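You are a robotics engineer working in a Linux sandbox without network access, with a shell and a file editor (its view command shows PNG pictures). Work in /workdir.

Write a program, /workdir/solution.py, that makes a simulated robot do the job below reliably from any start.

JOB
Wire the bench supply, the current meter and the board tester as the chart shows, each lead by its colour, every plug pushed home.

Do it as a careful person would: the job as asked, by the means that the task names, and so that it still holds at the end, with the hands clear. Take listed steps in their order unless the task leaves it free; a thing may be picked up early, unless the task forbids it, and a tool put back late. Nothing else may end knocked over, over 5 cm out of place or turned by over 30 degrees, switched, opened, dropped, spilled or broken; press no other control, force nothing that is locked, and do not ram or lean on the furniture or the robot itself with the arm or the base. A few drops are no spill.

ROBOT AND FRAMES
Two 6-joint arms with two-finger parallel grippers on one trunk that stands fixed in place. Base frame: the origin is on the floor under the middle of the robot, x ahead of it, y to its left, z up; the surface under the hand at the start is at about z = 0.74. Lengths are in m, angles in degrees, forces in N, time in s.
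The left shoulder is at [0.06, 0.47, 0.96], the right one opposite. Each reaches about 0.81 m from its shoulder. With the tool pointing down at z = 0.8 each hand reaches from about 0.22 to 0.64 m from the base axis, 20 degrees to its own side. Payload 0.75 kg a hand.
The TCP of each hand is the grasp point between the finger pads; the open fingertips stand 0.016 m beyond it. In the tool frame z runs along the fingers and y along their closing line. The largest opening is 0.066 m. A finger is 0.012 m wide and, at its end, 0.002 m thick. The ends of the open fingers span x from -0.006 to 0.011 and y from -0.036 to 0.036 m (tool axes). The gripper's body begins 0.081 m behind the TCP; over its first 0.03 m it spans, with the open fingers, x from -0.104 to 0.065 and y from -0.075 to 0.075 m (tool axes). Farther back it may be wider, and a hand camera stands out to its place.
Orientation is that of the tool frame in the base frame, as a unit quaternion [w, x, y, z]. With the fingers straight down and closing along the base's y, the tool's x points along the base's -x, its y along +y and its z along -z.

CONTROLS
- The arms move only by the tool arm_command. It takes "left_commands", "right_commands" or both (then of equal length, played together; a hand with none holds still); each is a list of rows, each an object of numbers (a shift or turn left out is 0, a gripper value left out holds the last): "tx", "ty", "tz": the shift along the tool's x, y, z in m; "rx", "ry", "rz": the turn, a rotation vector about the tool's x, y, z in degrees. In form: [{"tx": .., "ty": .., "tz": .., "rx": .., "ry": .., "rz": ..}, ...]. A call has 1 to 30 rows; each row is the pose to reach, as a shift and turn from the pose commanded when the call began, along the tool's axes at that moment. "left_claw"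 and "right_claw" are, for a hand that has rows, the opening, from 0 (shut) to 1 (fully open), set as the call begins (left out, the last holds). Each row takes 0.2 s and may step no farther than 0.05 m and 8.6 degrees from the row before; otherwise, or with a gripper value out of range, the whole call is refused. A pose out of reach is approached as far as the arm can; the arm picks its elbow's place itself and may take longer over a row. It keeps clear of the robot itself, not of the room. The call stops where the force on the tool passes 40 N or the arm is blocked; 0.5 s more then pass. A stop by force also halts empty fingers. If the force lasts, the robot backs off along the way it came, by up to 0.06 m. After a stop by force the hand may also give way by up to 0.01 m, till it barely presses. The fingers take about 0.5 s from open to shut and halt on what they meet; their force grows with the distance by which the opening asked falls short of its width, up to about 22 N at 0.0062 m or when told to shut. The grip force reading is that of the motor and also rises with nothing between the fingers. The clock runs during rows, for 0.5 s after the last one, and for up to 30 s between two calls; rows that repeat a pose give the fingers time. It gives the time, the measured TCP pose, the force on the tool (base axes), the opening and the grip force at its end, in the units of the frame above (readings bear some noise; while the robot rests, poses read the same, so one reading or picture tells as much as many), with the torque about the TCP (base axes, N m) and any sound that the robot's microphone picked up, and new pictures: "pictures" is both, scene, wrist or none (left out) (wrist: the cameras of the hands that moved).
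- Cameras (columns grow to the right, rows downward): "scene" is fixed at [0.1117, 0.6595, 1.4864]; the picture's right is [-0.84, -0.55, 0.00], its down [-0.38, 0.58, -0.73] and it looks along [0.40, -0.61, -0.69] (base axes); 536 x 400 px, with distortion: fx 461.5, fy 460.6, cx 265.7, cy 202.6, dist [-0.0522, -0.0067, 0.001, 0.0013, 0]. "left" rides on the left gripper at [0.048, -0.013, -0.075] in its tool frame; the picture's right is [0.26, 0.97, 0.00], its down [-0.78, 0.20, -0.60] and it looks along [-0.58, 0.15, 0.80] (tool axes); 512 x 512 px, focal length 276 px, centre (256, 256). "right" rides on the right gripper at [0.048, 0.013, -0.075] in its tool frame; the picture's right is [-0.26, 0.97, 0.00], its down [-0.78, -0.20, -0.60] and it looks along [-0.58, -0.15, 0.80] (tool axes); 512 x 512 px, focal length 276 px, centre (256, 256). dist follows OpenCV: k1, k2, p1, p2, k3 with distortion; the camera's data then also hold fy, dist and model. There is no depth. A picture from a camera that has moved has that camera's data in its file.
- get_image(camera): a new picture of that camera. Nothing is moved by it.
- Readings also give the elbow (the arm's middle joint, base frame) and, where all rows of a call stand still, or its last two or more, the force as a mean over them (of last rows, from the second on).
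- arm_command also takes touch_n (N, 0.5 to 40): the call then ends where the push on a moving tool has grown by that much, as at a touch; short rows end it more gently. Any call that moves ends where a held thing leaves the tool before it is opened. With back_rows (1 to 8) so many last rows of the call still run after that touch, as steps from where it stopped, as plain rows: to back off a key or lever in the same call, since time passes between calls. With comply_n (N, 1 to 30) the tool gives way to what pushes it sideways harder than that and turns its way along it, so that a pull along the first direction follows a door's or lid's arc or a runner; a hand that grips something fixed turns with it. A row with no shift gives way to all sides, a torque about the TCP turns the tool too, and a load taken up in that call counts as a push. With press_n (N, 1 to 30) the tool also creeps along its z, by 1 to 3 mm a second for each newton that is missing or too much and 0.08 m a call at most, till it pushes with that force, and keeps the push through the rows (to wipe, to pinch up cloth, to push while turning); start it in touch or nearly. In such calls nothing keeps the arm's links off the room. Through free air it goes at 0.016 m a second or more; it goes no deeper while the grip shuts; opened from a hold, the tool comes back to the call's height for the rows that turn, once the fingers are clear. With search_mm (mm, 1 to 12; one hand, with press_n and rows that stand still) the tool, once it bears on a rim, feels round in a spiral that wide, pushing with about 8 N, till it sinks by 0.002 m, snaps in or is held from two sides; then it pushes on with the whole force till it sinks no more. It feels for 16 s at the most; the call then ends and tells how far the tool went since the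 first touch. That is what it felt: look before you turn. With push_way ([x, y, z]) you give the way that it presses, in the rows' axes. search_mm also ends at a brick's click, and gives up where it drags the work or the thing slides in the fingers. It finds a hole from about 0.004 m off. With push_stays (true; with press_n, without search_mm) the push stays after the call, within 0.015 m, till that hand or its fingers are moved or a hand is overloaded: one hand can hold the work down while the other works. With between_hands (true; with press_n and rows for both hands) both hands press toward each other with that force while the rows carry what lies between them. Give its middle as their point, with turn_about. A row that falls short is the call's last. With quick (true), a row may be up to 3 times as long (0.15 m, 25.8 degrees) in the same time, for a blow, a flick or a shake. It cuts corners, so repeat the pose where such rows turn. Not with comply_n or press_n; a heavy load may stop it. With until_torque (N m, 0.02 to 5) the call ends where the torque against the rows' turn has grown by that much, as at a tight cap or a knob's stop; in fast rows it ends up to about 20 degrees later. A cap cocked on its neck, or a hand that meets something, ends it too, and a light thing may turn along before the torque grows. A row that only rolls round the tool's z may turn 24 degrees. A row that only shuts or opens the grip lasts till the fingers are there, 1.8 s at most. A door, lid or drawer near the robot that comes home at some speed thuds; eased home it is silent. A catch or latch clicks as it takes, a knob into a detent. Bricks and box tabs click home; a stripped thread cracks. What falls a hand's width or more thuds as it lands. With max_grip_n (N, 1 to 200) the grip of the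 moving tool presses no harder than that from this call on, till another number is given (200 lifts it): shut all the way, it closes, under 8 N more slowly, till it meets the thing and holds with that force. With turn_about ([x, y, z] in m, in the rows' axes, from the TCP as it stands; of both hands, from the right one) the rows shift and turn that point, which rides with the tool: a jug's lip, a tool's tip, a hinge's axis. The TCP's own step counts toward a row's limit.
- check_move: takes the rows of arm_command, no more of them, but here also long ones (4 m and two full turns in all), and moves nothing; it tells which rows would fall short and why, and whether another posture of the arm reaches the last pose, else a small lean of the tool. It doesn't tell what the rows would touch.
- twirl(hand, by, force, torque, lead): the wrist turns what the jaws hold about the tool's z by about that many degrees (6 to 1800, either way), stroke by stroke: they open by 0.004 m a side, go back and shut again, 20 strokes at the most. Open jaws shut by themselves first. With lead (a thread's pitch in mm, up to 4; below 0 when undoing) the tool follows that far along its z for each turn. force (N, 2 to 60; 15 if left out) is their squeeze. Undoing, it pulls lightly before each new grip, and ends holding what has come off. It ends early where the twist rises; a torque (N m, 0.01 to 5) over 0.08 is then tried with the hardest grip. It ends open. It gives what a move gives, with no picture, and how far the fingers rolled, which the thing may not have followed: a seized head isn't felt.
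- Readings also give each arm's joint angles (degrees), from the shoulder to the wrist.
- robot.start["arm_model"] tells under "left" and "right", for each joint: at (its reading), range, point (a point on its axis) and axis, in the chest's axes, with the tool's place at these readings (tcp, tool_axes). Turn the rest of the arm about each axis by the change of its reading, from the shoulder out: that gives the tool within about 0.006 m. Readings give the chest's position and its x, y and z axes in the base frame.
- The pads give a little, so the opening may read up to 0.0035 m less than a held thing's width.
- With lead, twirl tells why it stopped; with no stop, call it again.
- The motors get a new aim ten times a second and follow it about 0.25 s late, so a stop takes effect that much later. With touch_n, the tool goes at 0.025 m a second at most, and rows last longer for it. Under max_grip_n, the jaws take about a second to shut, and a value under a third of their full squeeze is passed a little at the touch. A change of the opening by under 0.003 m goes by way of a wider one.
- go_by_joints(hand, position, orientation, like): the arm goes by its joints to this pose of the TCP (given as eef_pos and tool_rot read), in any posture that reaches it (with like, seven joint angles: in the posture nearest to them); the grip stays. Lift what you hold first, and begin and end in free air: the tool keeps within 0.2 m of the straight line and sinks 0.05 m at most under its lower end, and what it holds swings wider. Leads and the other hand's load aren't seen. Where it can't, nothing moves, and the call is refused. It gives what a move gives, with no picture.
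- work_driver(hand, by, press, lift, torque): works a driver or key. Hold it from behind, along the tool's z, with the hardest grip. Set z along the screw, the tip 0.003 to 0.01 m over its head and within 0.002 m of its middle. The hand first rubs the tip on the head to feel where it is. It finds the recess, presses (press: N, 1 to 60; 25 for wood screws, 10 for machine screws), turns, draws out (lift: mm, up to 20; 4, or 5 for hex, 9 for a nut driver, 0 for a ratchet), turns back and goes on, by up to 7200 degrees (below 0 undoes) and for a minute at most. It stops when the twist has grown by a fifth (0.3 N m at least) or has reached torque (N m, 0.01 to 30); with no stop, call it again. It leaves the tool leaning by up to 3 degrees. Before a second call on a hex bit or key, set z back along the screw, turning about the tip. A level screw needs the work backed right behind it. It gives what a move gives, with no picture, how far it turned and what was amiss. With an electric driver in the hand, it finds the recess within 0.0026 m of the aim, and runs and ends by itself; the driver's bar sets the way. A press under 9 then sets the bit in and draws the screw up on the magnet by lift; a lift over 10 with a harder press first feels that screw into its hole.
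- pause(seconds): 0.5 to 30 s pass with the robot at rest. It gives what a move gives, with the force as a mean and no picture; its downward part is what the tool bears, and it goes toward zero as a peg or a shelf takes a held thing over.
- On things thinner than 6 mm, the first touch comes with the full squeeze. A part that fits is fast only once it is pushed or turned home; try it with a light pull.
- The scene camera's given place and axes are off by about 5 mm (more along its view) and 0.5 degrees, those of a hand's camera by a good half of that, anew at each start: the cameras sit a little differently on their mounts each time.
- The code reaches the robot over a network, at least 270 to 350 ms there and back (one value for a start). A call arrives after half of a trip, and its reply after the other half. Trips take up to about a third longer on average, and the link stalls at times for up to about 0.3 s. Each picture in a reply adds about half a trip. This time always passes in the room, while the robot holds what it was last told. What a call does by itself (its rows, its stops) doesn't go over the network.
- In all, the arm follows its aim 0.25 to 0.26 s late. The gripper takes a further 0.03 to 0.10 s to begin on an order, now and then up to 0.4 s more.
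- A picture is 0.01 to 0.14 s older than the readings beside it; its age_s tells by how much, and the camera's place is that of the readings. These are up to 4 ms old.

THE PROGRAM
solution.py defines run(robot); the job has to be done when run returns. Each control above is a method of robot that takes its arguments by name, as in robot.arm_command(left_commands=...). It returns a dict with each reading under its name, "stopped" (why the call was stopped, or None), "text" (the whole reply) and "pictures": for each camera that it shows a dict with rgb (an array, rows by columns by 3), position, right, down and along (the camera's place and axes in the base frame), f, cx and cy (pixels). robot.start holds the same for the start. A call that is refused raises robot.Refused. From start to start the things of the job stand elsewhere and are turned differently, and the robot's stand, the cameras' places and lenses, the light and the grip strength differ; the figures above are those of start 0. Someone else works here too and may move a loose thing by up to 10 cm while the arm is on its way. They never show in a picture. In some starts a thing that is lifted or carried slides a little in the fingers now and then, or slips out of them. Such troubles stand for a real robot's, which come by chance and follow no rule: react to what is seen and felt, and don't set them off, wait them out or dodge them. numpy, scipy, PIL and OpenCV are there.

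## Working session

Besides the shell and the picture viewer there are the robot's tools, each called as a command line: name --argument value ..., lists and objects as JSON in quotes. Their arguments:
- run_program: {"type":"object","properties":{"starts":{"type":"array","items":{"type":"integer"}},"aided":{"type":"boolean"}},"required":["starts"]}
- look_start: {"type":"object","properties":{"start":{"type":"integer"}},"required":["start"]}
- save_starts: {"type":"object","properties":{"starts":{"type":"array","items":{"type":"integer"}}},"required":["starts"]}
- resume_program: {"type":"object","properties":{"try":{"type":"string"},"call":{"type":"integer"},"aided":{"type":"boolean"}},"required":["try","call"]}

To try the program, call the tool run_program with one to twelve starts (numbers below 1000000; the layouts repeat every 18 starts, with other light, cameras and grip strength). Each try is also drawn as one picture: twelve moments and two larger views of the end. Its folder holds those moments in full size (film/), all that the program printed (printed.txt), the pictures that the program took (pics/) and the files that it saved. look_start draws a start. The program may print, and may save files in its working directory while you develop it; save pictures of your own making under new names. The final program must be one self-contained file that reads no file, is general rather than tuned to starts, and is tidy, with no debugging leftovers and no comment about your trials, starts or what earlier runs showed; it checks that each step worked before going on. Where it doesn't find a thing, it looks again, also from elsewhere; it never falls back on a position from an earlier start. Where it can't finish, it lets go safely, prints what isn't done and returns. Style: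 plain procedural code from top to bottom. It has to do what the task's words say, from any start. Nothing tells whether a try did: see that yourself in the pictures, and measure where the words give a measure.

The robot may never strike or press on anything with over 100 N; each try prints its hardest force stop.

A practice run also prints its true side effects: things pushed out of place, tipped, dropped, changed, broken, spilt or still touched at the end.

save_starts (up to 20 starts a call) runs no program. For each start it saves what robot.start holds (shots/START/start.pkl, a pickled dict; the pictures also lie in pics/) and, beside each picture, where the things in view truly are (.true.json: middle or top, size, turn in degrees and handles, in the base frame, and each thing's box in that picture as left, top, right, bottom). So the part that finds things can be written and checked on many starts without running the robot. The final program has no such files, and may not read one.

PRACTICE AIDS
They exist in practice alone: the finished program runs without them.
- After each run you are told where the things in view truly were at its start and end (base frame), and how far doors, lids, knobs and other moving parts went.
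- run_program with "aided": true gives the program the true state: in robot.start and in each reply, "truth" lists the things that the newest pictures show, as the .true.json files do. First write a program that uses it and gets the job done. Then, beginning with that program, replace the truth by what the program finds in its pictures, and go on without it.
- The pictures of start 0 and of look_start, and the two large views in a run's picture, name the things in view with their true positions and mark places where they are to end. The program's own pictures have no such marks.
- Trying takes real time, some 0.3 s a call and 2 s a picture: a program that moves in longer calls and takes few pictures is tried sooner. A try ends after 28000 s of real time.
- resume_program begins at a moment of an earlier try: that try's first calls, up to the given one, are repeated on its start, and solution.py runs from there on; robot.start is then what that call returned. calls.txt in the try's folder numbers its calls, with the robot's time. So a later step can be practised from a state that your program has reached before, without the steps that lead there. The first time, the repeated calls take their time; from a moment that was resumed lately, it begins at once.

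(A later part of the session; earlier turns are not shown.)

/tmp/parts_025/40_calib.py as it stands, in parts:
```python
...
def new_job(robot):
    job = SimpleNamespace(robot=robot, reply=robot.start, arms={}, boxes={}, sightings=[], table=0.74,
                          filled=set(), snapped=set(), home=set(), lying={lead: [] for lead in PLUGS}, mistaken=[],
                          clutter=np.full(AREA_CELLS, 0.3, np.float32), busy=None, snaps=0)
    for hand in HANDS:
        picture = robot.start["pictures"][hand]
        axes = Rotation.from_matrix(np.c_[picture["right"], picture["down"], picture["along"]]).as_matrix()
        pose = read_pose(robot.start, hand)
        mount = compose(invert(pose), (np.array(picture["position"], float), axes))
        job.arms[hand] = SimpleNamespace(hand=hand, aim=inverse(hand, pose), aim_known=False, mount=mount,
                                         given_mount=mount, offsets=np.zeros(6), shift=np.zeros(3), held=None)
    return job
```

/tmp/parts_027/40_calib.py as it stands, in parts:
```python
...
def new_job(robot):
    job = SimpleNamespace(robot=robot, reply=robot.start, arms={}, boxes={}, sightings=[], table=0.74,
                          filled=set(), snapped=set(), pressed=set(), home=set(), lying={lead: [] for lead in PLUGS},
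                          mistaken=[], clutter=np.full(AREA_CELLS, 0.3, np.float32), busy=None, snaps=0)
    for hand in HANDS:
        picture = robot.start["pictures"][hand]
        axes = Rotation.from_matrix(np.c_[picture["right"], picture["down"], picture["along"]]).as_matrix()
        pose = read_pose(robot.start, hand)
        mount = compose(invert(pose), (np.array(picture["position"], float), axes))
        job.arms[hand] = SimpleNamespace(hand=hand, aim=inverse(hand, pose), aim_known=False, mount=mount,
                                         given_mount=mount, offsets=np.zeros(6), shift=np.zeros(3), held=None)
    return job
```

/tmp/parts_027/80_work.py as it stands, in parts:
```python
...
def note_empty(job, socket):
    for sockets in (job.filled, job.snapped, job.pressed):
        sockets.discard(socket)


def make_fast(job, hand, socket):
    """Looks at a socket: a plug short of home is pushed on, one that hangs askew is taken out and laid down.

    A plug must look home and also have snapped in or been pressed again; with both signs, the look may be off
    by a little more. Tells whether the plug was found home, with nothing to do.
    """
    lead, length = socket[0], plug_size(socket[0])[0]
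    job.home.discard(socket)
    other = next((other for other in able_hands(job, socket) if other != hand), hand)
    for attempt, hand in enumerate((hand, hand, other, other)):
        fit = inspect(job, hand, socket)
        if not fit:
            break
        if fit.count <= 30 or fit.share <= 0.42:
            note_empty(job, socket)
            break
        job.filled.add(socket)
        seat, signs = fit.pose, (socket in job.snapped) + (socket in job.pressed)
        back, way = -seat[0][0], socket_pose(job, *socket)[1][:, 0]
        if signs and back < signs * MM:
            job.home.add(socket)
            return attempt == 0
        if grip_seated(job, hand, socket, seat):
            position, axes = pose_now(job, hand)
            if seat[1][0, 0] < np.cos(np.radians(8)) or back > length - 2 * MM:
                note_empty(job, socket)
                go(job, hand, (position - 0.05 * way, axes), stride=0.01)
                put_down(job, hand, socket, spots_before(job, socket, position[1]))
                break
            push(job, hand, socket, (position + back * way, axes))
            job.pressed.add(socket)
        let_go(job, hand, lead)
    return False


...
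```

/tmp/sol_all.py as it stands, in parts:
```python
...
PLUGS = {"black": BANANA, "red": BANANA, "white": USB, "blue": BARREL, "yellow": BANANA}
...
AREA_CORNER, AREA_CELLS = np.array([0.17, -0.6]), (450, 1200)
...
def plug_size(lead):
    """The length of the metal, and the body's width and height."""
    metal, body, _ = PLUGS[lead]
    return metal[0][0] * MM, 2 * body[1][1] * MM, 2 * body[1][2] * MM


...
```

View /workdir/runs/028_start323/film.png

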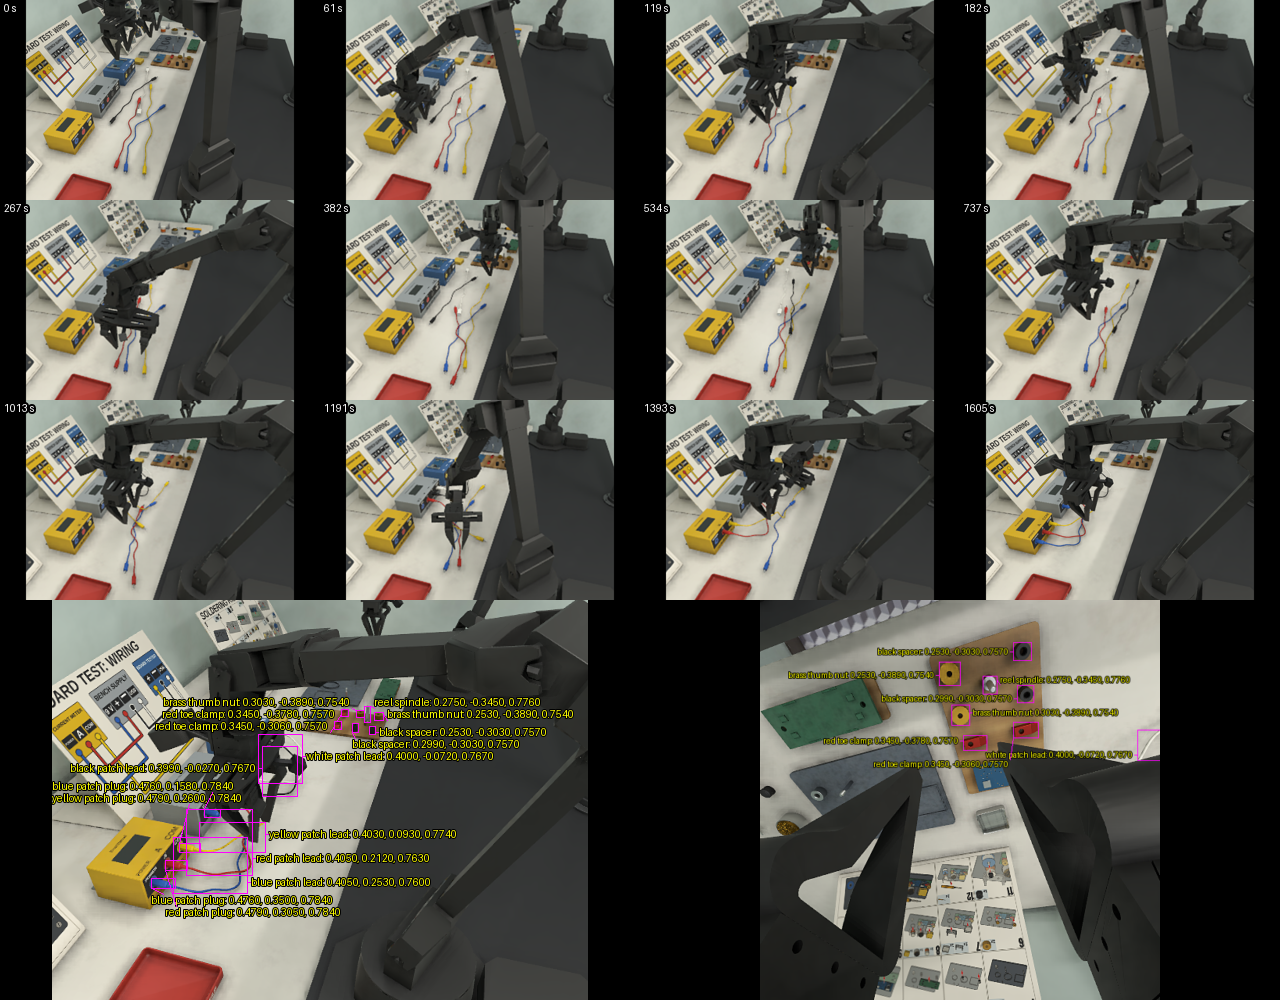

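```bash
cd /workdir; python3 - <<'EOF'
def sub(f,a,b,n=1):
    s=open(f).read(); assert s.count(a)==n,(f,a,s.count(a)); open(f,'w').write(s.replace(a,b))
C,W='parts/40_calib.py','parts/80_work.py'
sub(C,'''                          filled=set(), snapped=set(), pressed=set(), home=set(), lying={lead: [] for lead in PLUGS},
                          mistaken=[], clutter=np.full(AREA_CELLS, 0.3, np.float32), busy=None, snaps=0)''',
'''                          filled=set(), snapped=set(), home=set(), lying={lead: [] for lead in PLUGS}, mistaken=[],
                          clutter=np.full(AREA_CELLS, 0.3, np.float32), busy=None, snaps=0)''')
sub(W,'''    for sockets in (job.filled, job.snapped, job.pressed):
        sockets.discard(socket)
''','''    job.filled.discard(socket)
    job.snapped.discard(socket)
''')
sub(W,'''    A plug must look home and also have snapped in or been pressed again; with both signs, the look may be off
    by a little more. Tells whether the plug was found home, with nothing to do.
''','''    A plug must look home to within 1 mm and have snapped in or just been pressed; with both, 2 mm will do.
    Tells whether the plug was found home, with nothing to do.
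''')
sub(W,'''    lead, length = socket[0], plug_size(socket[0])[0]
    job.home.discard(socket)
''','''    lead, length, pressed = socket[0], plug_size(socket[0])[0], False
    job.home.discard(socket)
''')
sub(W,'(socket in job.snapped) + (socket in job.pressed)','(socket in job.snapped) + pressed')
sub(W,'''            job.home.add(socket)
            return attempt == 0
''','''            job.home.add(socket)
            job.snapped.add(socket)
            return attempt == 0
''')
sub(W,'            job.pressed.add(socket)\n','            pressed = True\n')
EOF
awk 'length>120' parts/*.py; python3 dev/build.py; sed -n '/^def note_empty/,/^# ---/p' parts/80_work.py
python3 dev/ev.py 028_start323 74 138 | cut -c1-170 | grep -v "lifting_grip\|cable_beside"
```

```text
def note_empty(job, socket):
    job.filled.discard(socket)
    job.snapped.discard(socket)


def make_fast(job, hand, socket):
    """Looks at a socket: a plug short of home is pushed on, one that hangs askew is taken out and laid down.

    A plug must look home to within 1 mm and have snapped in or just been pressed; with both, 2 mm will do.
    Tells whether the plug was found home, with nothing to do.
    """
    lead, length, pressed = socket[0], plug_size(socket[0])[0], False
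    job.home.discard(socket)
    other = next((other for other in able_hands(job, socket) if other != hand), hand)
    for attempt, hand in enumerate((hand, hand, other, other)):
        fit = inspect(job, hand, socket)
        if not fit:
            break
        if fit.count <= 30 or fit.share <= 0.42:
            note_empty(job, socket)
            break
        job.filled.add(socket)
        seat, signs = fit.pose, (socket in job.snapped) + pressed
        back, way = -seat[0][0], socket_pose(job, *socket)[1][:, 0]
        if signs and back < signs * MM:
            job.home.add(socket)
            job.snapped.add(socket)
            return attempt == 0
        if grip_seated(job, hand, socket, seat):
            position, axes = pose_now(job, hand)
            if seat[1][0, 0] < np.cos(np.radians(8)) or back > length - 2 * MM:
                note_empty(job, socket)
                go(job, hand, (position - 0.05 * way, axes), stride=0.01)
                put_down(job, hand, socket, spots_before(job, socket, position[1]))
                break
            push(job, hand, socket, (position + back * way, axes))
            pressed = True
        let_go(job, hand, lead)
    return False


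# ---------------------------------------------------------------- the job
74 clear_apron red
74   take red-meter -> left p15 r0 FETCH
74     look_again (344.2,387.7 h96) -> (344.6,385.9 h98) 83/0.22 70/0.24 74/0.25 116/0.99
75     pick_up  -> True 141/1.00
82       close_on  -> True  gap 11.1 off [ 0.4 -0.2 -1.9]
84   put_down  -> None  [(276.4,425.9 h90)]
88   take red-supply -> left p15 r0 FETCH
88     look_again (393.2,24.0 h-82) -> None 120/0.00 119/0.00 115/0.00
90     survey [red] ->   [(274.0,427.4 h90) (389.5,90.0 h-64)]
95     look_again (389.5,90.0 h-64) -> (390.2,89.1 h-65) 127/0.37 127/0.34 126/0.37 118/0.99
96     pick_up  -> False 141/0.99
101       close_on  -> False  gap 0.0 off [ 5.  -3.6 10.8]
101         !  stopped in row 1 (left hand): the held thing left the tool; the commanded pose is now the measured one
105     look_again (390.2,89.1 h-65) -> (390.0,85.8 h-68) 121/0.19 125/0.18 114/0.51 118/1.00
106     pick_up  -> False 141/1.00
113       close_on  -> True  gap 9.4 off [7.2 2.1 7.7]
114       !  stopped in row 4 (left hand): the held thing left the tool; the commanded pose is now the measured one
118     look_again (390.0,85.8 h-68) -> (392.7,87.1 h-66) 126/0.64 128/0.64 129/0.62 116/1.00
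119     pick_up  -> True 141/1.00
125       close_on  -> True  gap 10.8 off [-0.7  0.   1. ]
127   put_down  -> None  [(274.0,427.4 h90)]
127     !  stopped in row 8 (left hand): the held thing left the tool; the commanded pose is now the measured one
131   survey [black red white blue yellow] ->   [(377.7,-157.0 h-116) (448.8,197.8 h84)] [(346.5,78.1 h-79) (271.6,435.1 h93)] [(443.8,-235.5 h-75) (3
138 clear_apron black
138   take black-supply -> left p15 r-8 FETCH
138     look_again (448.8,197.8 h84) -> (447.8,196.8 h85) 138/0.33 108/0.24 125/0.28 122/1.00
```

run_program --starts '[341,359,377,333,351,325,343,327,336,337,339,334]'

```text
start 341: the program ran to its end; ended at 1268 s after 504 calls; force stops 0; side effects: none; picture: runs/029_start341/film.png
truly, at the start (base frame, m): yellow patch lead middle [0.308, 0.147, 0.742]; yellow patch plug middle [0.249, 0.373, 0.746], turned 15.0 degrees; yellow patch plug middle [0.372, -0.078, 0.746], turned 15.0 degrees; blue patch lead middle [0.324, 0.214, 0.744]; blue patch plug middle [0.308, 0.378, 0.746], turned 17.0 degrees; blue patch plug middle [0.281, 0.055, 0.746], turned -25.0 degrees; white patch lead middle [0.397, -0.058, 0.742]; white patch plug middle [0.362, 0.107, 0.744], turned 12.0 degrees; white patch plug middle [0.436, -0.222, 0.744], turned 15.0 degrees; red patch lead middle [0.364, 0.205, 0.743]; red patch plug middle [0.34, 0.376, 0.746], turned 8.0 degrees; red patch plug middle [0.387, 0.035, 0.746], turned 8.0 degrees; black patch lead middle [0.423, 0.017, 0.744]; black patch plug middle [0.442, 0.187, 0.746], turned -5.0 degrees; black patch plug middle [0.377, -0.147, 0.746], turned -25.0 degrees; black spacer middle [0.299, -0.303, 0.757], turned -90.0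 degrees
truly, at the end (base frame, m): yellow patch lead middle [0.395, 0.089, 0.763]; yellow patch plug middle [0.479, 0.26, 0.784], turned -90.0 degrees; blue patch lead middle [0.409, 0.25, 0.762]; blue patch plug middle [0.476, 0.35, 0.785], turned -90.0 degrees; white patch lead middle [0.4, -0.072, 0.766]; white patch plug middle [0.475, -0.17, 0.784], turned 89.0 degrees; red patch lead middle [0.404, 0.209, 0.766]; red patch plug middle [0.479, 0.305, 0.784], turned -90.0 degrees; black patch lead middle [0.403, -0.024, 0.771]; reel spindle middle [0.275, -0.345, 0.776], turned -90.0 degrees; brass thumb nut middle [0.253, -0.389, 0.754], turned -90.0 degrees; brass thumb nut middle [0.303, -0.389, 0.754], turned -90.0 degrees; red toe clamp middle [0.345, -0.378, 0.757], turned -90.0 degrees; black spacer middle [0.253, -0.303, 0.757], turned -90.0 degrees; black spacer middle [0.299, -0.303, 0.757], turned -90.0 degrees; red toe clamp middle [0.345, -0.306, 0.757], turned -90.0 degrees
All five leads are plugged home.
snapped 10 calls 505 cpu 110

start 359: the program ran to its end; ended at 1310 s after 523 calls; force stops 0; side effects: none; picture: runs/029_start359/film.png
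truly, at the start (base frame, m): yellow patch lead middle [0.308, 0.147, 0.742]; yellow patch plug middle [0.249, 0.373, 0.746], turned 15.0 degrees; yellow patch plug middle [0.372, -0.078, 0.746], turned 15.0 degrees; blue patch lead middle [0.324, 0.214, 0.744]; blue patch plug middle [0.308, 0.378, 0.746], turned 17.0 degrees; blue patch plug middle [0.281, 0.055, 0.746], turned -25.0 degrees; white patch lead middle [0.397, -0.058, 0.742]; white patch plug middle [0.362, 0.107, 0.744], turned 12.0 degrees; white patch plug middle [0.436, -0.222, 0.744], turned 15.0 degrees; red patch lead middle [0.364, 0.205, 0.743]; red patch plug middle [0.34, 0.376, 0.746], turned 8.0 degrees; red patch plug middle [0.387, 0.035, 0.746], turned 8.0 degrees; black patch lead middle [0.423, 0.017, 0.744]; black patch plug middle [0.441, 0.187, 0.746], turned -5.0 degrees; black patch plug middle [0.377, -0.147, 0.746], turned -25.0 degrees; red toe clamp middle [0.345, -0.306, 0.757], turned -90.0 degrees
truly, at the end (base frame, m): yellow patch lead middle [0.394, 0.092, 0.766]; yellow patch plug middle [0.479, 0.26, 0.784], turned -90.0 degrees; blue patch lead middle [0.406, 0.25, 0.761]; blue patch plug middle [0.476, 0.35, 0.784], turned -90.0 degrees; blue patch plug middle [0.476, 0.158, 0.784], turned 90.0 degrees; white patch lead middle [0.4, -0.072, 0.767]; red patch lead middle [0.404, 0.208, 0.765]; red patch plug middle [0.479, 0.305, 0.784], turned -90.0 degrees; black patch lead middle [0.399, -0.027, 0.768]; reel spindle middle [0.275, -0.345, 0.776], turned -90.0 degrees; brass thumb nut middle [0.253, -0.389, 0.754], turned -90.0 degrees; brass thumb nut middle [0.303, -0.389, 0.754], turned -90.0 degrees; red toe clamp middle [0.345, -0.378, 0.757],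 turned -90.0 degrees; black spacer middle [0.253, -0.303, 0.757], turned -90.0 degrees; black spacer middle [0.299, -0.303, 0.757], turned -90.0 degrees; red toe clamp middle [0.345, -0.306, 0.757], turned -90.0 degrees
All five leads are plugged home.
snapped 10 calls 524 cpu 121

start 377: the program ran to its end; ended at 1396 s after 535 calls; force stops 0; side effects: none; picture: runs/029_start377/film.png
truly, at the start (base frame, m): yellow patch lead middle [0.308, 0.147, 0.742]; yellow patch plug middle [0.249, 0.373, 0.746], turned 15.0 degrees; yellow patch plug middle [0.372, -0.078, 0.746], turned 15.0 degrees; blue patch lead middle [0.324, 0.214, 0.744]; blue patch plug middle [0.308, 0.378, 0.746], turned 17.0 degrees; blue patch plug middle [0.281, 0.055, 0.746], turned -25.0 degrees; white patch lead middle [0.397, -0.058, 0.742]; white patch plug middle [0.362, 0.107, 0.744], turned 12.0 degrees; white patch plug middle [0.436, -0.222, 0.744], turned 15.0 degrees; red patch lead middle [0.364, 0.205, 0.743]; red patch plug middle [0.34, 0.376, 0.746], turned 8.0 degrees; red patch plug middle [0.387, 0.035, 0.746], turned 8.0 degrees; black patch lead middle [0.423, 0.017, 0.744]; black patch plug middle [0.441, 0.187, 0.746], turned -5.0 degrees; black patch plug middle [0.377, -0.147, 0.746], turned -25.0 degrees; black spacer middle [0.299, -0.303, 0.757], turned -90.0 degrees
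truly, at the end (base frame, m): yellow patch lead middle [0.394, 0.087, 0.764]; yellow patch plug middle [0.479, 0.26, 0.784], turned -90.0 degrees; yellow patch plug middle [0.479, -0.08, 0.784], turned 90.0 degrees; blue patch lead middle [0.409, 0.25, 0.762]; blue patch plug middle [0.476, 0.35, 0.784], turned -90.0 degrees; blue patch plug middle [0.476, 0.158, 0.784], turned 91.0 degrees; white patch lead middle [0.4, -0.072, 0.766]; white patch plug middle [0.475, 0.024, 0.784], turned -90.0 degrees; white patch plug middle [0.476, -0.17, 0.784], turned 90.0 degrees; red patch lead middle [0.404, 0.209, 0.766]; red patch plug middle [0.479, 0.305, 0.784], turned -90.0 degrees; red patch plug middle [0.479, 0.114, 0.784], turned 90.0 degrees; black patch lead middle [0.402, -0.029, 0.77]; black patch plug middle [0.479, 0.07, 0.784], turned -90.0 degrees; black patch plug middle [0.479, -0.125, 0.784], turned 90.0 degrees; reel spindle middle [0.275, -0.345, 0.776], turned -90.0 degrees
All five leads are plugged home.
snapped 10 calls 536 cpu 124

start 333: the program ran to its end; ended at 1056 s after 445 calls; force stops 0; side effects: none; picture: runs/029_start333/film.png
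truly, at the start (base frame, m): yellow patch lead middle [0.271, 0.049, 0.742]; yellow patch plug middle [0.257, 0.281, 0.746], turned 4.0 degrees; yellow patch plug middle [0.285, -0.184, 0.746], turned 3.0 degrees; blue patch lead middle [0.257, 0.011, 0.744]; blue patch plug middle [0.259, 0.181, 0.746], turned 0.0 degrees; blue patch plug middle [0.252, -0.159, 0.746], turned -3.0 degrees; white patch lead middle [0.312, -0.16, 0.742]; white patch plug middle [0.349, 0.004, 0.744], turned -13.0 degrees; white patch plug middle [0.275, -0.325, 0.744], turned -13.0 degrees; red patch lead middle [0.38, 0.073, 0.744]; red patch plug middle [0.392, 0.245, 0.746], turned -3.0 degrees; red patch plug middle [0.372, -0.099, 0.746], turned -1.0 degrees; black patch lead middle [0.373, 0.011, 0.743]; black patch plug middle [0.329, 0.178, 0.746], turned 15.0 degrees; black patch plug middle [0.416, -0.156, 0.746], turned 15.0 degrees; red toe clamp middle [0.345, -0.406, 0.757], turned -90.0 degrees
truly, at the end (base frame, m): yellow patch lead middle [0.394, -0.01, 0.767]; yellow patch plug middle [0.479, 0.16, 0.784], turned -90.0 degrees; yellow patch plug middle [0.479, -0.18, 0.784], turned 90.0 degrees; blue patch lead middle [0.398, 0.153, 0.771]; blue patch plug middle [0.476, 0.25, 0.785], turned -89.0 degrees; white patch lead middle [0.399, -0.171, 0.769]; white patch plug middle [0.475, -0.27, 0.784], turned 90.0 degrees; red patch lead middle [0.398, 0.109, 0.767]; red patch plug middle [0.479, 0.205, 0.784], turned -90.0 degrees; black patch lead middle [0.399, -0.124, 0.767]; black patch plug middle [0.479, -0.225, 0.784], turned 89.0 degrees; reel spindle middle [0.275, -0.445, 0.776], turned -90.0 degrees; black spacer middle [0.299, -0.403, 0.757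], turned -90.0 degrees; black spacer middle [0.253, -0.403, 0.757], turned -90.0 degrees; red toe clamp middle [0.345, -0.406, 0.757], turned -90.0 degrees; brass thumb nut middle [0.253, -0.489, 0.754], turned -90.0 degrees
All five leads are plugged home.
snapped 10 calls 446 cpu 94

start 351: the program ran to its end; ended at 1132 s after 471 calls; force stops 0; side effects: none; picture: runs/029_start351/film.png
truly, at the start (base frame, m): yellow patch lead middle [0.271, 0.049, 0.742]; yellow patch plug middle [0.257, 0.281, 0.746], turned 4.0 degrees; yellow patch plug middle [0.286, -0.184, 0.746], turned 3.0 degrees; blue patch lead middle [0.257, 0.011, 0.744]; blue patch plug middle [0.258, 0.181, 0.746], turned 0.0 degrees; blue patch plug middle [0.252, -0.159, 0.746], turned -3.0 degrees; white patch lead middle [0.312, -0.16, 0.742]; white patch plug middle [0.349, 0.004, 0.744], turned -13.0 degrees; white patch plug middle [0.275, -0.325, 0.744], turned -13.0 degrees; red patch lead middle [0.38, 0.073, 0.744]; red patch plug middle [0.392, 0.245, 0.746], turned -3.0 degrees; red patch plug middle [0.372, -0.099, 0.746], turned -1.0 degrees; black patch lead middle [0.373, 0.011, 0.743]; black patch plug middle [0.329, 0.178, 0.746], turned 15.0 degrees; black patch plug middle [0.416, -0.156, 0.746], turned 15.0 degrees; black spacer middle [0.299, -0.403, 0.757], turned -90.0 degrees
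truly, at the end (base frame, m): yellow patch lead middle [0.394, -0.01, 0.766]; yellow patch plug middle [0.479, 0.16, 0.784], turned -90.0 degrees; yellow patch plug middle [0.479, -0.18, 0.784], turned 90.0 degrees; blue patch lead middle [0.398, 0.153, 0.77]; blue patch plug middle [0.476, 0.25, 0.784], turned -90.0 degrees; blue patch plug middle [0.476, 0.058, 0.784], turned 90.0 degrees; white patch lead middle [0.4, -0.172, 0.768]; white patch plug middle [0.475, -0.076, 0.784], turned -90.0 degrees; red patch lead middle [0.399, 0.109, 0.767]; red patch plug middle [0.479, 0.205, 0.784], turned -90.0 degrees; red patch plug middle [0.479, 0.014, 0.784], turned 90.0 degrees; black patch lead middle [0.411, -0.111, 0.77]; black patch plug middle [0.479, -0.03, 0.784], turned 89.0 degrees; reel spindle middle [0.275, -0.445, 0.776], turned -90.0 degrees; black spacer middle [0.299, -0.403, 0.757], turned -90.0 degrees; black spacer middle [0.253, -0.403, 0.757], turned -90.0 degrees
All five leads are plugged home.
snapped 10 calls 472 cpu 99

start 325: the program ran to its end; ended at 1199 s after 485 calls; force stops 0; side effects: none; picture: runs/029_start325/film.png
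truly, at the start (base frame, m): yellow patch lead middle [0.274, -0.129, 0.743]; yellow patch plug middle [0.286, 0.102, 0.747], turned 0.0 degrees; yellow patch plug middle [0.243, -0.359, 0.746], turned -7.0 degrees; blue patch lead middle [0.297, 0.079, 0.743]; blue patch plug middle [0.302, 0.247, 0.746], turned -1.0 degrees; blue patch plug middle [0.288, -0.089, 0.747], turned 2.0 degrees; white patch lead middle [0.339, -0.162, 0.743]; white patch plug middle [0.388, -0.004, 0.745], turned -30.0 degrees; white patch plug middle [0.336, -0.329, 0.744], turned 5.0 degrees; red patch lead middle [0.368, -0.081, 0.743]; red patch plug middle [0.36, 0.091, 0.746], turned 4.0 degrees; red patch plug middle [0.373, -0.253, 0.746], turned 2.0 degrees; black patch lead middle [0.419, -0.195, 0.743]; black patch plug middle [0.433, -0.024, 0.746], turned -5.0 degrees; black patch plug middle [0.405, -0.367, 0.746], turned -5.0 degrees; scrap tray middle [0.385, 0.35, 0.749], turned -90.0 degrees
truly, at the end (base frame, m): yellow patch lead middle [0.398, -0.068, 0.766]; yellow patch plug middle [0.479, 0.11, 0.784], turned -90.0 degrees; yellow patch plug middle [0.479, -0.23, 0.784], turned 90.0 degrees; blue patch lead middle [0.399, 0.101, 0.766]; blue patch plug middle [0.476, 0.2, 0.784], turned -90.0 degrees; white patch lead middle [0.399, -0.222, 0.768]; white patch plug middle [0.475, -0.32, 0.784], turned 90.0 degrees; red patch lead middle [0.4, 0.059, 0.763]; red patch plug middle [0.479, 0.155, 0.784], turned -90.0 degrees; black patch lead middle [0.4, -0.177, 0.765]; black patch plug middle [0.479, -0.275, 0.784], turned 90.0 degrees; black spacer middle [0.253, -0.453, 0.757], turned -90.0 degrees; black spacer middle [0.299, -0.453, 0.757], turned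 -90.0 degrees; reel spindle middle [0.275, -0.495, 0.776], turned -90.0 degrees; red toe clamp middle [0.345, -0.456, 0.757], turned -90.0 degrees; scrap tray middle [0.385, 0.35, 0.749], turned -90.0 degrees
All five leads are plugged home.
snapped 10 calls 486 cpu 96

start 343: the program ran to its end; ended at 1230 s after 506 calls; force stops 0; side effects: none; picture: runs/029_start343/film.png
truly, at the start (base frame, m): yellow patch lead middle [0.274, -0.129, 0.743]; yellow patch plug middle [0.286, 0.102, 0.747], turned 0.0 degrees; yellow patch plug middle [0.243, -0.359, 0.746], turned -7.0 degrees; blue patch lead middle [0.297, 0.079, 0.743]; blue patch plug middle [0.302, 0.247, 0.746], turned -1.0 degrees; blue patch plug middle [0.288, -0.089, 0.747], turned 2.0 degrees; white patch lead middle [0.339, -0.162, 0.743]; white patch plug middle [0.388, -0.004, 0.745], turned -30.0 degrees; white patch plug middle [0.336, -0.329, 0.744], turned 5.0 degrees; red patch lead middle [0.368, -0.081, 0.743]; red patch plug middle [0.36, 0.091, 0.746], turned 4.0 degrees; red patch plug middle [0.373, -0.253, 0.746], turned 2.0 degrees; black patch lead middle [0.419, -0.195, 0.743]; black patch plug middle [0.433, -0.024, 0.746], turned -5.0 degrees; black patch plug middle [0.405, -0.367, 0.746], turned -5.0 degrees; scrap tray middle [0.385, 0.35, 0.749], turned -90.0 degrees
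truly, at the end (base frame, m): yellow patch lead middle [0.397, -0.067, 0.766]; yellow patch plug middle [0.479, 0.11, 0.784], turned -90.0 degrees; yellow patch plug middle [0.479, -0.23, 0.784], turned 90.0 degrees; blue patch lead middle [0.399, 0.101, 0.766]; blue patch plug middle [0.476, 0.2, 0.784], turned -90.0 degrees; white patch lead middle [0.399, -0.222, 0.768]; white patch plug middle [0.475, -0.32, 0.784], turned 90.0 degrees; red patch lead middle [0.401, 0.059, 0.762]; red patch plug middle [0.479, 0.155, 0.784], turned -90.0 degrees; black patch lead middle [0.4, -0.177, 0.765]; black patch plug middle [0.479, -0.275, 0.784], turned 90.0 degrees; black spacer middle [0.253, -0.453, 0.757], turned -90.0 degrees; reel spindle middle [0.275, -0.495, 0.776], turned -90.0 degrees; black spacer middle [0.299, -0.453, 0.757], turned -90.0 degrees; red toe clamp middle [0.345, -0.456, 0.757], turned -90.0 degrees; scrap tray middle [0.385, 0.35, 0.749], turned -90.0 degrees
All five leads are plugged home.
snapped 10 calls 507 cpu 97

start 327: the program ran to its end; ended at 1126 s after 459 calls; force stops 0; side effects: none; picture: runs/029_start327/film.png
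truly, at the start (base frame, m): yellow patch lead middle [0.36, 0.053, 0.742]; yellow patch plug middle [0.296, 0.277, 0.746], turned 16.0 degrees; yellow patch plug middle [0.425, -0.172, 0.746], turned 15.0 degrees; blue patch lead middle [0.374, 0.184, 0.743]; blue patch plug middle [0.393, 0.352, 0.746], turned -7.0 degrees; blue patch plug middle [0.353, 0.017, 0.746], turned -7.0 degrees; white patch lead middle [0.373, -0.039, 0.744]; white patch plug middle [0.384, 0.129, 0.744], turned -4.0 degrees; white patch plug middle [0.369, -0.207, 0.744], turned -2.0 degrees; red patch lead middle [0.444, 0.173, 0.743]; red patch plug middle [0.476, 0.343, 0.746], turned -11.0 degrees; red patch plug middle [0.412, 0.004, 0.746], turned -11.0 degrees; black patch lead middle [0.482, 0.009, 0.743]; black patch plug middle [0.493, 0.181, 0.746], turned -4.0 degrees; black patch plug middle [0.471, -0.163, 0.746], turned -4.0 degrees; scrap tray middle [0.435, 0.45, 0.749], turned -90.0 degrees
truly, at the end (base frame, m): yellow patch lead middle [0.45, 0.039, 0.758]; yellow patch plug middle [0.529, 0.21, 0.784], turned -90.0 degrees; blue patch lead middle [0.457, 0.213, 0.767]; blue patch plug middle [0.526, 0.3, 0.784], turned 91.0 degrees; blue patch plug middle [0.526, 0.108, 0.784], turned -89.0 degrees; white patch lead middle [0.449, -0.119, 0.768]; red patch lead middle [0.451, 0.16, 0.762]; red patch plug middle [0.529, 0.255, 0.784], turned -90.0 degrees; reel spindle middle [0.325, -0.395, 0.776], turned -90.0 degrees; black spacer middle [0.303, -0.353, 0.757], turned -90.0 degrees; brass thumb nut middle [0.303, -0.439, 0.754], turned -90.0 degrees; black spacer middle [0.349, -0.353, 0.757], turned -90.0 degrees; brass thumb nut middle [0.353, -0.439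, 0.754], turned -90.0 degrees; red toe clamp middle [0.395, -0.356, 0.757], turned -90.0 degrees; red toe clamp middle [0.395, -0.428, 0.757], turned -90.0 degrees; wooden parts board middle [0.385, -0.395, 0.75], turned -90.0 degrees
All five leads are plugged home.
snapped 10 calls 460 cpu 109

start 336: the program ran to its end; ended at 1291 s after 502 calls; force stops 0; side effects: none; picture: runs/029_start336/film.png
truly, at the start (base frame, m): yellow patch lead middle [0.284, 0.012, 0.742]; yellow patch plug middle [0.306, 0.244, 0.746], turned -5.0 degrees; yellow patch plug middle [0.262, -0.221, 0.746], turned -6.0 degrees; blue patch lead middle [0.352, 0.141, 0.743]; blue patch plug middle [0.356, 0.31, 0.746], turned -2.0 degrees; blue patch plug middle [0.347, -0.028, 0.746], turned -2.0 degrees; white patch lead middle [0.436, -0.164, 0.743]; white patch plug middle [0.455, 0.003, 0.746], turned -6.0 degrees; white patch plug middle [0.417, -0.332, 0.744], turned -7.0 degrees; red patch lead middle [0.372, 0.032, 0.743]; red patch plug middle [0.386, 0.204, 0.746], turned -4.0 degrees; red patch plug middle [0.359, -0.139, 0.746], turned -4.0 degrees; black patch lead middle [0.45, -0.012, 0.743]; black patch plug middle [0.437, 0.159, 0.746], turned 0.0 degrees; black patch plug middle [0.471, -0.183, 0.746], turned 7.0 degrees; red toe clamp middle [0.345, -0.406, 0.757], turned -90.0 degrees
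truly, at the end (base frame, m): yellow patch lead middle [0.393, -0.009, 0.769]; yellow patch plug middle [0.479, 0.16, 0.784], turned -90.0 degrees; yellow patch plug middle [0.479, -0.18, 0.784], turned 90.0 degrees; blue patch lead middle [0.398, 0.153, 0.77]; blue patch plug middle [0.476, 0.25, 0.785], turned -90.0 degrees; white patch lead middle [0.399, -0.172, 0.769]; white patch plug middle [0.475, -0.27, 0.784], turned 90.0 degrees; red patch lead middle [0.398, 0.109, 0.767]; red patch plug middle [0.479, 0.205, 0.784], turned -90.0 degrees; black patch lead middle [0.399, -0.125, 0.767]; black patch plug middle [0.479, -0.225, 0.784], turned 90.0 degrees; reel spindle middle [0.275, -0.445, 0.776], turned -90.0 degrees; black spacer middle [0.299, -0.403, 0.757], turned -90.0 degrees; black spacer middle [0.253, -0.403, 0.757], turned -90.0 degrees; red toe clamp middle [0.345, -0.406, 0.757], turned -90.0 degrees; wooden parts board middle [0.335, -0.445, 0.75], turned -90.0 degrees
All five leads are plugged home.
snapped 10 calls 503 cpu 120

start 337: the program ran to its end; ended at 1295 s after 519 calls; force stops 2, the hardest at 40 N; side effects: none; picture: runs/029_start337/film.png
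truly, at the start (base frame, m): yellow patch lead middle [0.237, -0.025, 0.742]; yellow patch plug middle [0.255, 0.208, 0.746], turned -4.0 degrees; yellow patch plug middle [0.219, -0.259, 0.746], turned -4.0 degrees; blue patch lead middle [0.319, 0.128, 0.746]; blue patch plug middle [0.288, 0.293, 0.746], turned 10.0 degrees; blue patch plug middle [0.365, -0.033, 0.747], turned 21.0 degrees; white patch lead middle [0.341, -0.118, 0.742]; white patch plug middle [0.343, 0.051, 0.744], turned 0.0 degrees; white patch plug middle [0.339, -0.286, 0.744], turned -1.0 degrees; red patch lead middle [0.395, 0.072, 0.742]; red patch plug middle [0.416, 0.243, 0.746], turned -5.0 degrees; red patch plug middle [0.383, -0.1, 0.746], turned -5.0 degrees; black patch lead middle [0.421, -0.005, 0.743]; black patch plug middle [0.413, 0.167, 0.746], turned 2.0 degrees; black patch plug middle [0.428, -0.177, 0.746], turned 2.0 degrees; black spacer middle [0.299, -0.403, 0.757], turned -90.0 degrees
truly, at the end (base frame, m): yellow patch lead middle [0.393, -0.009, 0.768]; yellow patch plug middle [0.479, 0.16, 0.784], turned -90.0 degrees; yellow patch plug middle [0.479, -0.18, 0.784], turned 90.0 degrees; blue patch lead middle [0.398, 0.153, 0.77]; blue patch plug middle [0.476, 0.25, 0.785], turned -89.0 degrees; blue patch plug middle [0.476, 0.058, 0.784], turned 90.0 degrees; white patch lead middle [0.399, -0.171, 0.768]; white patch plug middle [0.476, -0.076, 0.784], turned -90.0 degrees; white patch plug middle [0.476, -0.27, 0.784], turned 90.0 degrees; red patch lead middle [0.399, 0.109, 0.767]; red patch plug middle [0.479, 0.205, 0.784], turned -90.0 degrees; red patch plug middle [0.479, 0.014, 0.784], turned 90.0 degrees; black patch lead middle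 [0.399, -0.124, 0.767]; black patch plug middle [0.479, -0.03, 0.784], turned -90.0 degrees; black patch plug middle [0.479, -0.225, 0.784], turned 89.0 degrees; reel spindle middle [0.275, -0.445, 0.776], turned -90.0 degrees
All five leads are plugged home.
snapped 10 calls 520 cpu 116

start 339: the program ran to its end; ended at 1199 s after 484 calls; force stops 0; side effects: none; picture: runs/029_start339/film.png
truly, at the start (base frame, m): yellow patch lead middle [0.287, -0.061, 0.742]; yellow patch plug middle [0.339, 0.167, 0.746], turned -13.0 degrees; yellow patch plug middle [0.235, -0.289, 0.746], turned -13.0 degrees; blue patch lead middle [0.281, 0.143, 0.743]; blue patch plug middle [0.299, 0.309, 0.746], turned -2.0 degrees; blue patch plug middle [0.22, -0.01, 0.746], turned -34.0 degrees; white patch lead middle [0.345, -0.155, 0.742]; white patch plug middle [0.319, 0.011, 0.744], turned 9.0 degrees; white patch plug middle [0.371, -0.322, 0.744], turned 9.0 degrees; red patch lead middle [0.41, 0.027, 0.743]; red patch plug middle [0.446, 0.195, 0.746], turned -12.0 degrees; red patch plug middle [0.377, -0.141, 0.746], turned -10.0 degrees; black patch lead middle [0.417, -0.057, 0.744]; black patch plug middle [0.404, 0.115, 0.747], turned 2.0 degrees; black patch plug middle [0.427, -0.228, 0.746], turned 3.0 degrees; red toe clamp middle [0.345, -0.406, 0.757], turned -90.0 degrees
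truly, at the end (base frame, m): yellow patch lead middle [0.394, -0.01, 0.767]; yellow patch plug middle [0.479, 0.16, 0.784], turned -90.0 degrees; yellow patch plug middle [0.479, -0.18, 0.784], turned 90.0 degrees; blue patch lead middle [0.398, 0.153, 0.771]; blue patch plug middle [0.476, 0.25, 0.784], turned -89.0 degrees; blue patch plug middle [0.476, 0.058, 0.784], turned 91.0 degrees; white patch lead middle [0.399, -0.172, 0.768]; white patch plug middle [0.475, -0.076, 0.784], turned -90.0 degrees; white patch plug middle [0.475, -0.27, 0.784], turned 90.0 degrees; red patch lead middle [0.399, 0.107, 0.767]; red patch plug middle [0.479, 0.205, 0.784], turned -90.0 degrees; red patch plug middle [0.479, 0.014, 0.784], turned 90.0 degrees; black patch lead middle [0.4, -0.124, 0.766]; black patch plug middle [0.479, -0.03, 0.784], turned -90.0 degrees; black patch plug middle [0.479, -0.225, 0.784], turned 89.0 degrees; reel spindle middle [0.275, -0.445, 0.776], turned -90.0 degrees
All five leads are plugged home.
snapped 10 calls 485 cpu 110

start 334: the program ran to its end; ended at 1165 s after 505 calls; force stops 2, the hardest at 40 N; side effects: none; picture: runs/029_start334/film.png
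truly, at the start (base frame, m): yellow patch lead middle [0.209, 0.108, 0.742]; yellow patch plug middle [0.208, 0.341, 0.746], turned 0.0 degrees; yellow patch plug middle [0.21, -0.126, 0.746], turned 0.0 degrees; blue patch lead middle [0.319, 0.114, 0.743]; blue patch plug middle [0.327, 0.284, 0.746], turned -8.0 degrees; blue patch plug middle [0.28, -0.051, 0.746], turned -8.0 degrees; white patch lead middle [0.287, -0.035, 0.742]; white patch plug middle [0.304, 0.133, 0.744], turned -6.0 degrees; white patch plug middle [0.27, -0.203, 0.744], turned -6.0 degrees; red patch lead middle [0.405, 0.063, 0.743]; red patch plug middle [0.399, 0.235, 0.746], turned -1.0 degrees; red patch plug middle [0.435, -0.105, 0.746], turned 15.0 degrees; black patch lead middle [0.406, -0.038, 0.744]; black patch plug middle [0.422, 0.134, 0.746], turned -2.0 degrees; black patch plug middle [0.387, -0.209, 0.746], turned -6.0 degrees; black spacer middle [0.299, -0.403, 0.757], turned -90.0 degrees
truly, at the end (base frame, m): yellow patch lead middle [0.393, -0.007, 0.769]; yellow patch plug middle [0.479, 0.16, 0.784], turned -90.0 degrees; yellow patch plug middle [0.479, -0.18, 0.784], turned 89.0 degrees; blue patch lead middle [0.397, 0.151, 0.769]; blue patch plug middle [0.476, 0.25, 0.784], turned -90.0 degrees; white patch lead middle [0.399, -0.172, 0.769]; white patch plug middle [0.475, -0.076, 0.784], turned -90.0 degrees; white patch plug middle [0.475, -0.27, 0.784], turned 90.0 degrees; red patch lead middle [0.398, 0.108, 0.767]; red patch plug middle [0.479, 0.205, 0.784], turned -89.0 degrees; black patch lead middle [0.399, -0.125, 0.767]; black patch plug middle [0.479, -0.225, 0.784], turned 90.0 degrees; reel spindle middle [0.275, -0.445, 0.776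], turned -90.0 degrees; black spacer middle [0.299, -0.403, 0.757], turned -90.0 degrees; black spacer middle [0.253, -0.403, 0.757], turned -90.0 degrees; red toe clamp middle [0.345, -0.406, 0.757], turned -90.0 degrees
All five leads are plugged home.
snapped 10 calls 506 cpu 105
```

```bash
cd /workdir && awk 'length>120' parts/*.py; for s in 325 327 333 334 336 337 339 341 343 351 359 377; do echo "== $s"; python3 dev/ev.py 029_start$s | head -20; done
```

```text
== 325
bla,red,whi,blu,yel | 30 ~white LPDS | 53 ~red LPDL-SLPDS | 88 black-supp LP-LPIp* | 131 black-test LLPIp* | 168 red-supply LPIp* | 203 red-meter LLPIp* | 245 white-supp LPIp* | 276 white-test LLPIp* | 308 blue-suppl LHFLPDLPIp* | 353 blue-meter LPIp* | 387 yellow-met LLFLPDLLPIp* | 436 yellow-tes L-SLPIp* | 
== 327
bla,red,whi,yel,blu | 35 ~blue LPDS | 55 ~yellow LPDS | 71 ~red LPDLLPDS | 105 black-supp LPIp* | 138 black-test LLPIp* | 176 red-supply LPIp* | 211 red-meter LLPIp* | 253 white-supp LPIp* | 281 white-test LLPIp* | 316 yellow-met LPIp* | 350 yellow-tes LLPIp* | 391 blue-suppl LPIp* | 420 blue-meter LPIp* | 
== 333
bla,red,whi,yel,blu | 37 ~white LPDS | 59 ~red LPDLLPDS | 90 black-supp LHFLPDLPIp* | 138 black-test L-SLPIp* | 174 red-supply LPIp* | 207 red-meter LLPIp* | 242 white-supp LPIp* | 271 white-test LPIp* | 303 yellow-met LPIp* | 336 yellow-tes LLPIp* | 374 blue-suppl LPIp* | 403 blue-meter LLPIp* | 
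== 334
red,bla,blu,whi,yel | 41 ~black LPDLLPDS | 77 red-supply LPIp* | 111 red-meter LLP-c-<stop>LPIp* | 169 black-supp LPIp* | 202 black-test L-SLPIp* | 241 blue-suppl LHFLPDLPIp* | 289 blue-meter LLPIp* | 323 white-supp LPIp* | 352 white-test LLPIp* | 386 yellow-met FLHFLPDLP-c-<stop>LPIp* | 445 yellow-tes FLHFLPDLPIp* | 
== 336
bla,whi,red,blu,yel | 49 ~blue LPDLLPDS | 82 ~red LPDLLPDS | 111 ~white F-NLLHLPDLLPDS | 152 black-supp LPIp* | 186 black-test LLPIp* | 223 white-supp LPIp* | 254 white-test LLPIp* | 289 red-supply LPIp* | 323 red-meter LLLPIp* | 361 blue-suppl LPIp* | 394 blue-meter LPIp* | 426 yellow-met LPIp* | 459 yellow-tes LPIp* | 
== 337
bla,red,whi,blu,yel | 49 ~blue LPDS | 71 ~white LPDLLPDS | 104 ~red LPDLPDS | 136 black-supp LPIp* | 165 black-test LLPIp* | 202 red-supply LP-c-<stop>LP-c-<stop>FLPDLPIp* | 270 red-meter LLPIp* | 307 white-supp LPIp* | 339 white-test LLPIp* | 373 blue-suppl LPIp* | 404 blue-meter LLPIp* | 439 yellow-met LPIp* | 473 yellow-tes FL-SLPIp* | 
== 339
bla,red,whi,yel,blu | 41 ~yellow LPDS | 61 ~white LPDS | 77 ~red LPDLLPDS | 114 black-supp LPIp* | 148 black-test LLPIp* | 182 red-supply LPIp* | 212 red-meter L-SLPIp* | 261 white-supp LPIp* | 289 white-test LPIp* | 319 yellow-met LHFLPDLPIp* | 364 yellow-tes L-SLPIp* | 401 blue-suppl LPI-<arr>DLLPIp* | 445 blue-meter LPIp* | 
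== 341
whi,bla,red,yel,blu | 44 ~yellow LPDS | 64 ~red LPDL-SLPDS | 99 ~black LPDLLPDS | 129 white-supp LPIp* | 155 white-test LPIp* | 193 black-supp LPI-DLPIp* | 241 black-test LLPIp* | 282 red-supply LPIp* | 317 red-meter L-SLHFLPDLPIp* | 361 yellow-met LPIp* | 394 yellow-tes LPIp* | 431 blue-suppl LPIp* | 463 blue-meter LLPIp* | 
== 343
bla,red,whi,blu,yel | 30 ~white LPDS | 53 ~red LPDL-SLPDS | 91 black-supp LPIp* | 126 black-test LLPIp* | 161 red-supply LPIp* | 197 red-meter LLPIp* | 235 white-supp LPI-DLPIp* | 278 white-test LLPIp* | 312 blue-suppl LHFLPDLPIp* | 361 blue-meter LPIp* | 395 yellow-met RLPDLLPIp* | 443 yellow-tes L-SLHRLPDLPIp* | 
== 351
bla,red,whi,yel,blu | 37 ~white LPDS | 58 ~red LPDLLPDS | 95 black-supp LHFLPDLLPIp* | 144 black-test L-SLPIp* | 181 red-supply LHFLPDLPIp* | 232 red-meter LLPIp* | 270 white-supp LPIp* | 300 white-test LPIp* | 330 yellow-met LPIp* | 362 yellow-tes LLPIp* | 400 blue-suppl LLPIp* | 429 blue-meter LLPIp* | 
== 359
whi,bla,red,yel,blu | 56 ~yellow LPDS | 78 ~red LPDL-SLP-c-LPDS | 131 ~black LPDLLPDS | 169 white-supp LPIp* | 198 white-test LPIp* | 232 black-supp LPIp* | 261 black-test LLPIp* | 304 red-supply LPIp* | 336 red-meter L-SLHFLPDLPIp* | 383 yellow-met LPIp* | 411 yellow-tes LPIp* | 450 blue-suppl LPIp* | 481 blue-meter LLPIp* | 
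== 377
whi,bla,red,yel,blu | 56 ~yellow LPDS | 78 ~red LPDL-SLP-c-LPDS | 129 ~black LPDLLPDS | 165 white-supp LPIp* | 193 white-test LPIp* | 235 black-supp LPIp* | 265 black-test LLPIp* | 307 red-supply LPIp* | 338 red-meter L-SLHFLPDLPIp* | 399 yellow-met LPIp* | 429 yellow-tes LPIp* | 464 blue-suppl LPIp* | 493 blue-meter LLPIp* | 
```

```bash
cd /workdir && cat dev/build.py && wc -l parts/*.py && ls runs | tail -15
```

```text
"""build.py [final | script.py]: writes solution.py"""
import glob,sys
s=''.join(open(f).read() for f in sorted(glob.glob('/workdir/parts/*.py')))
if sys.argv[1:]!=['final']:
    for f in sys.argv[1:]: s+='\n\n'+open(f).read()
    s+=open('/workdir/dev/wrap.py').read()
compile(s,'solution.py','exec')
open('/workdir/solution.py','w').write(s)
   83 parts/10_head.py
   87 parts/20_kin.py
  106 parts/30_edges.py
  197 parts/40_calib.py
  148 parts/50_motion.py
  248 parts/60_plugs.py
  201 parts/62_plan.py
  110 parts/70_search.py
  490 parts/80_work.py
 1670 total
028_start305
028_start315
028_start323
029_start325
029_start327
029_start333
029_start334
029_start336
029_start337
029_start339
029_start341
029_start343
029_start351
029_start359
029_start377
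```

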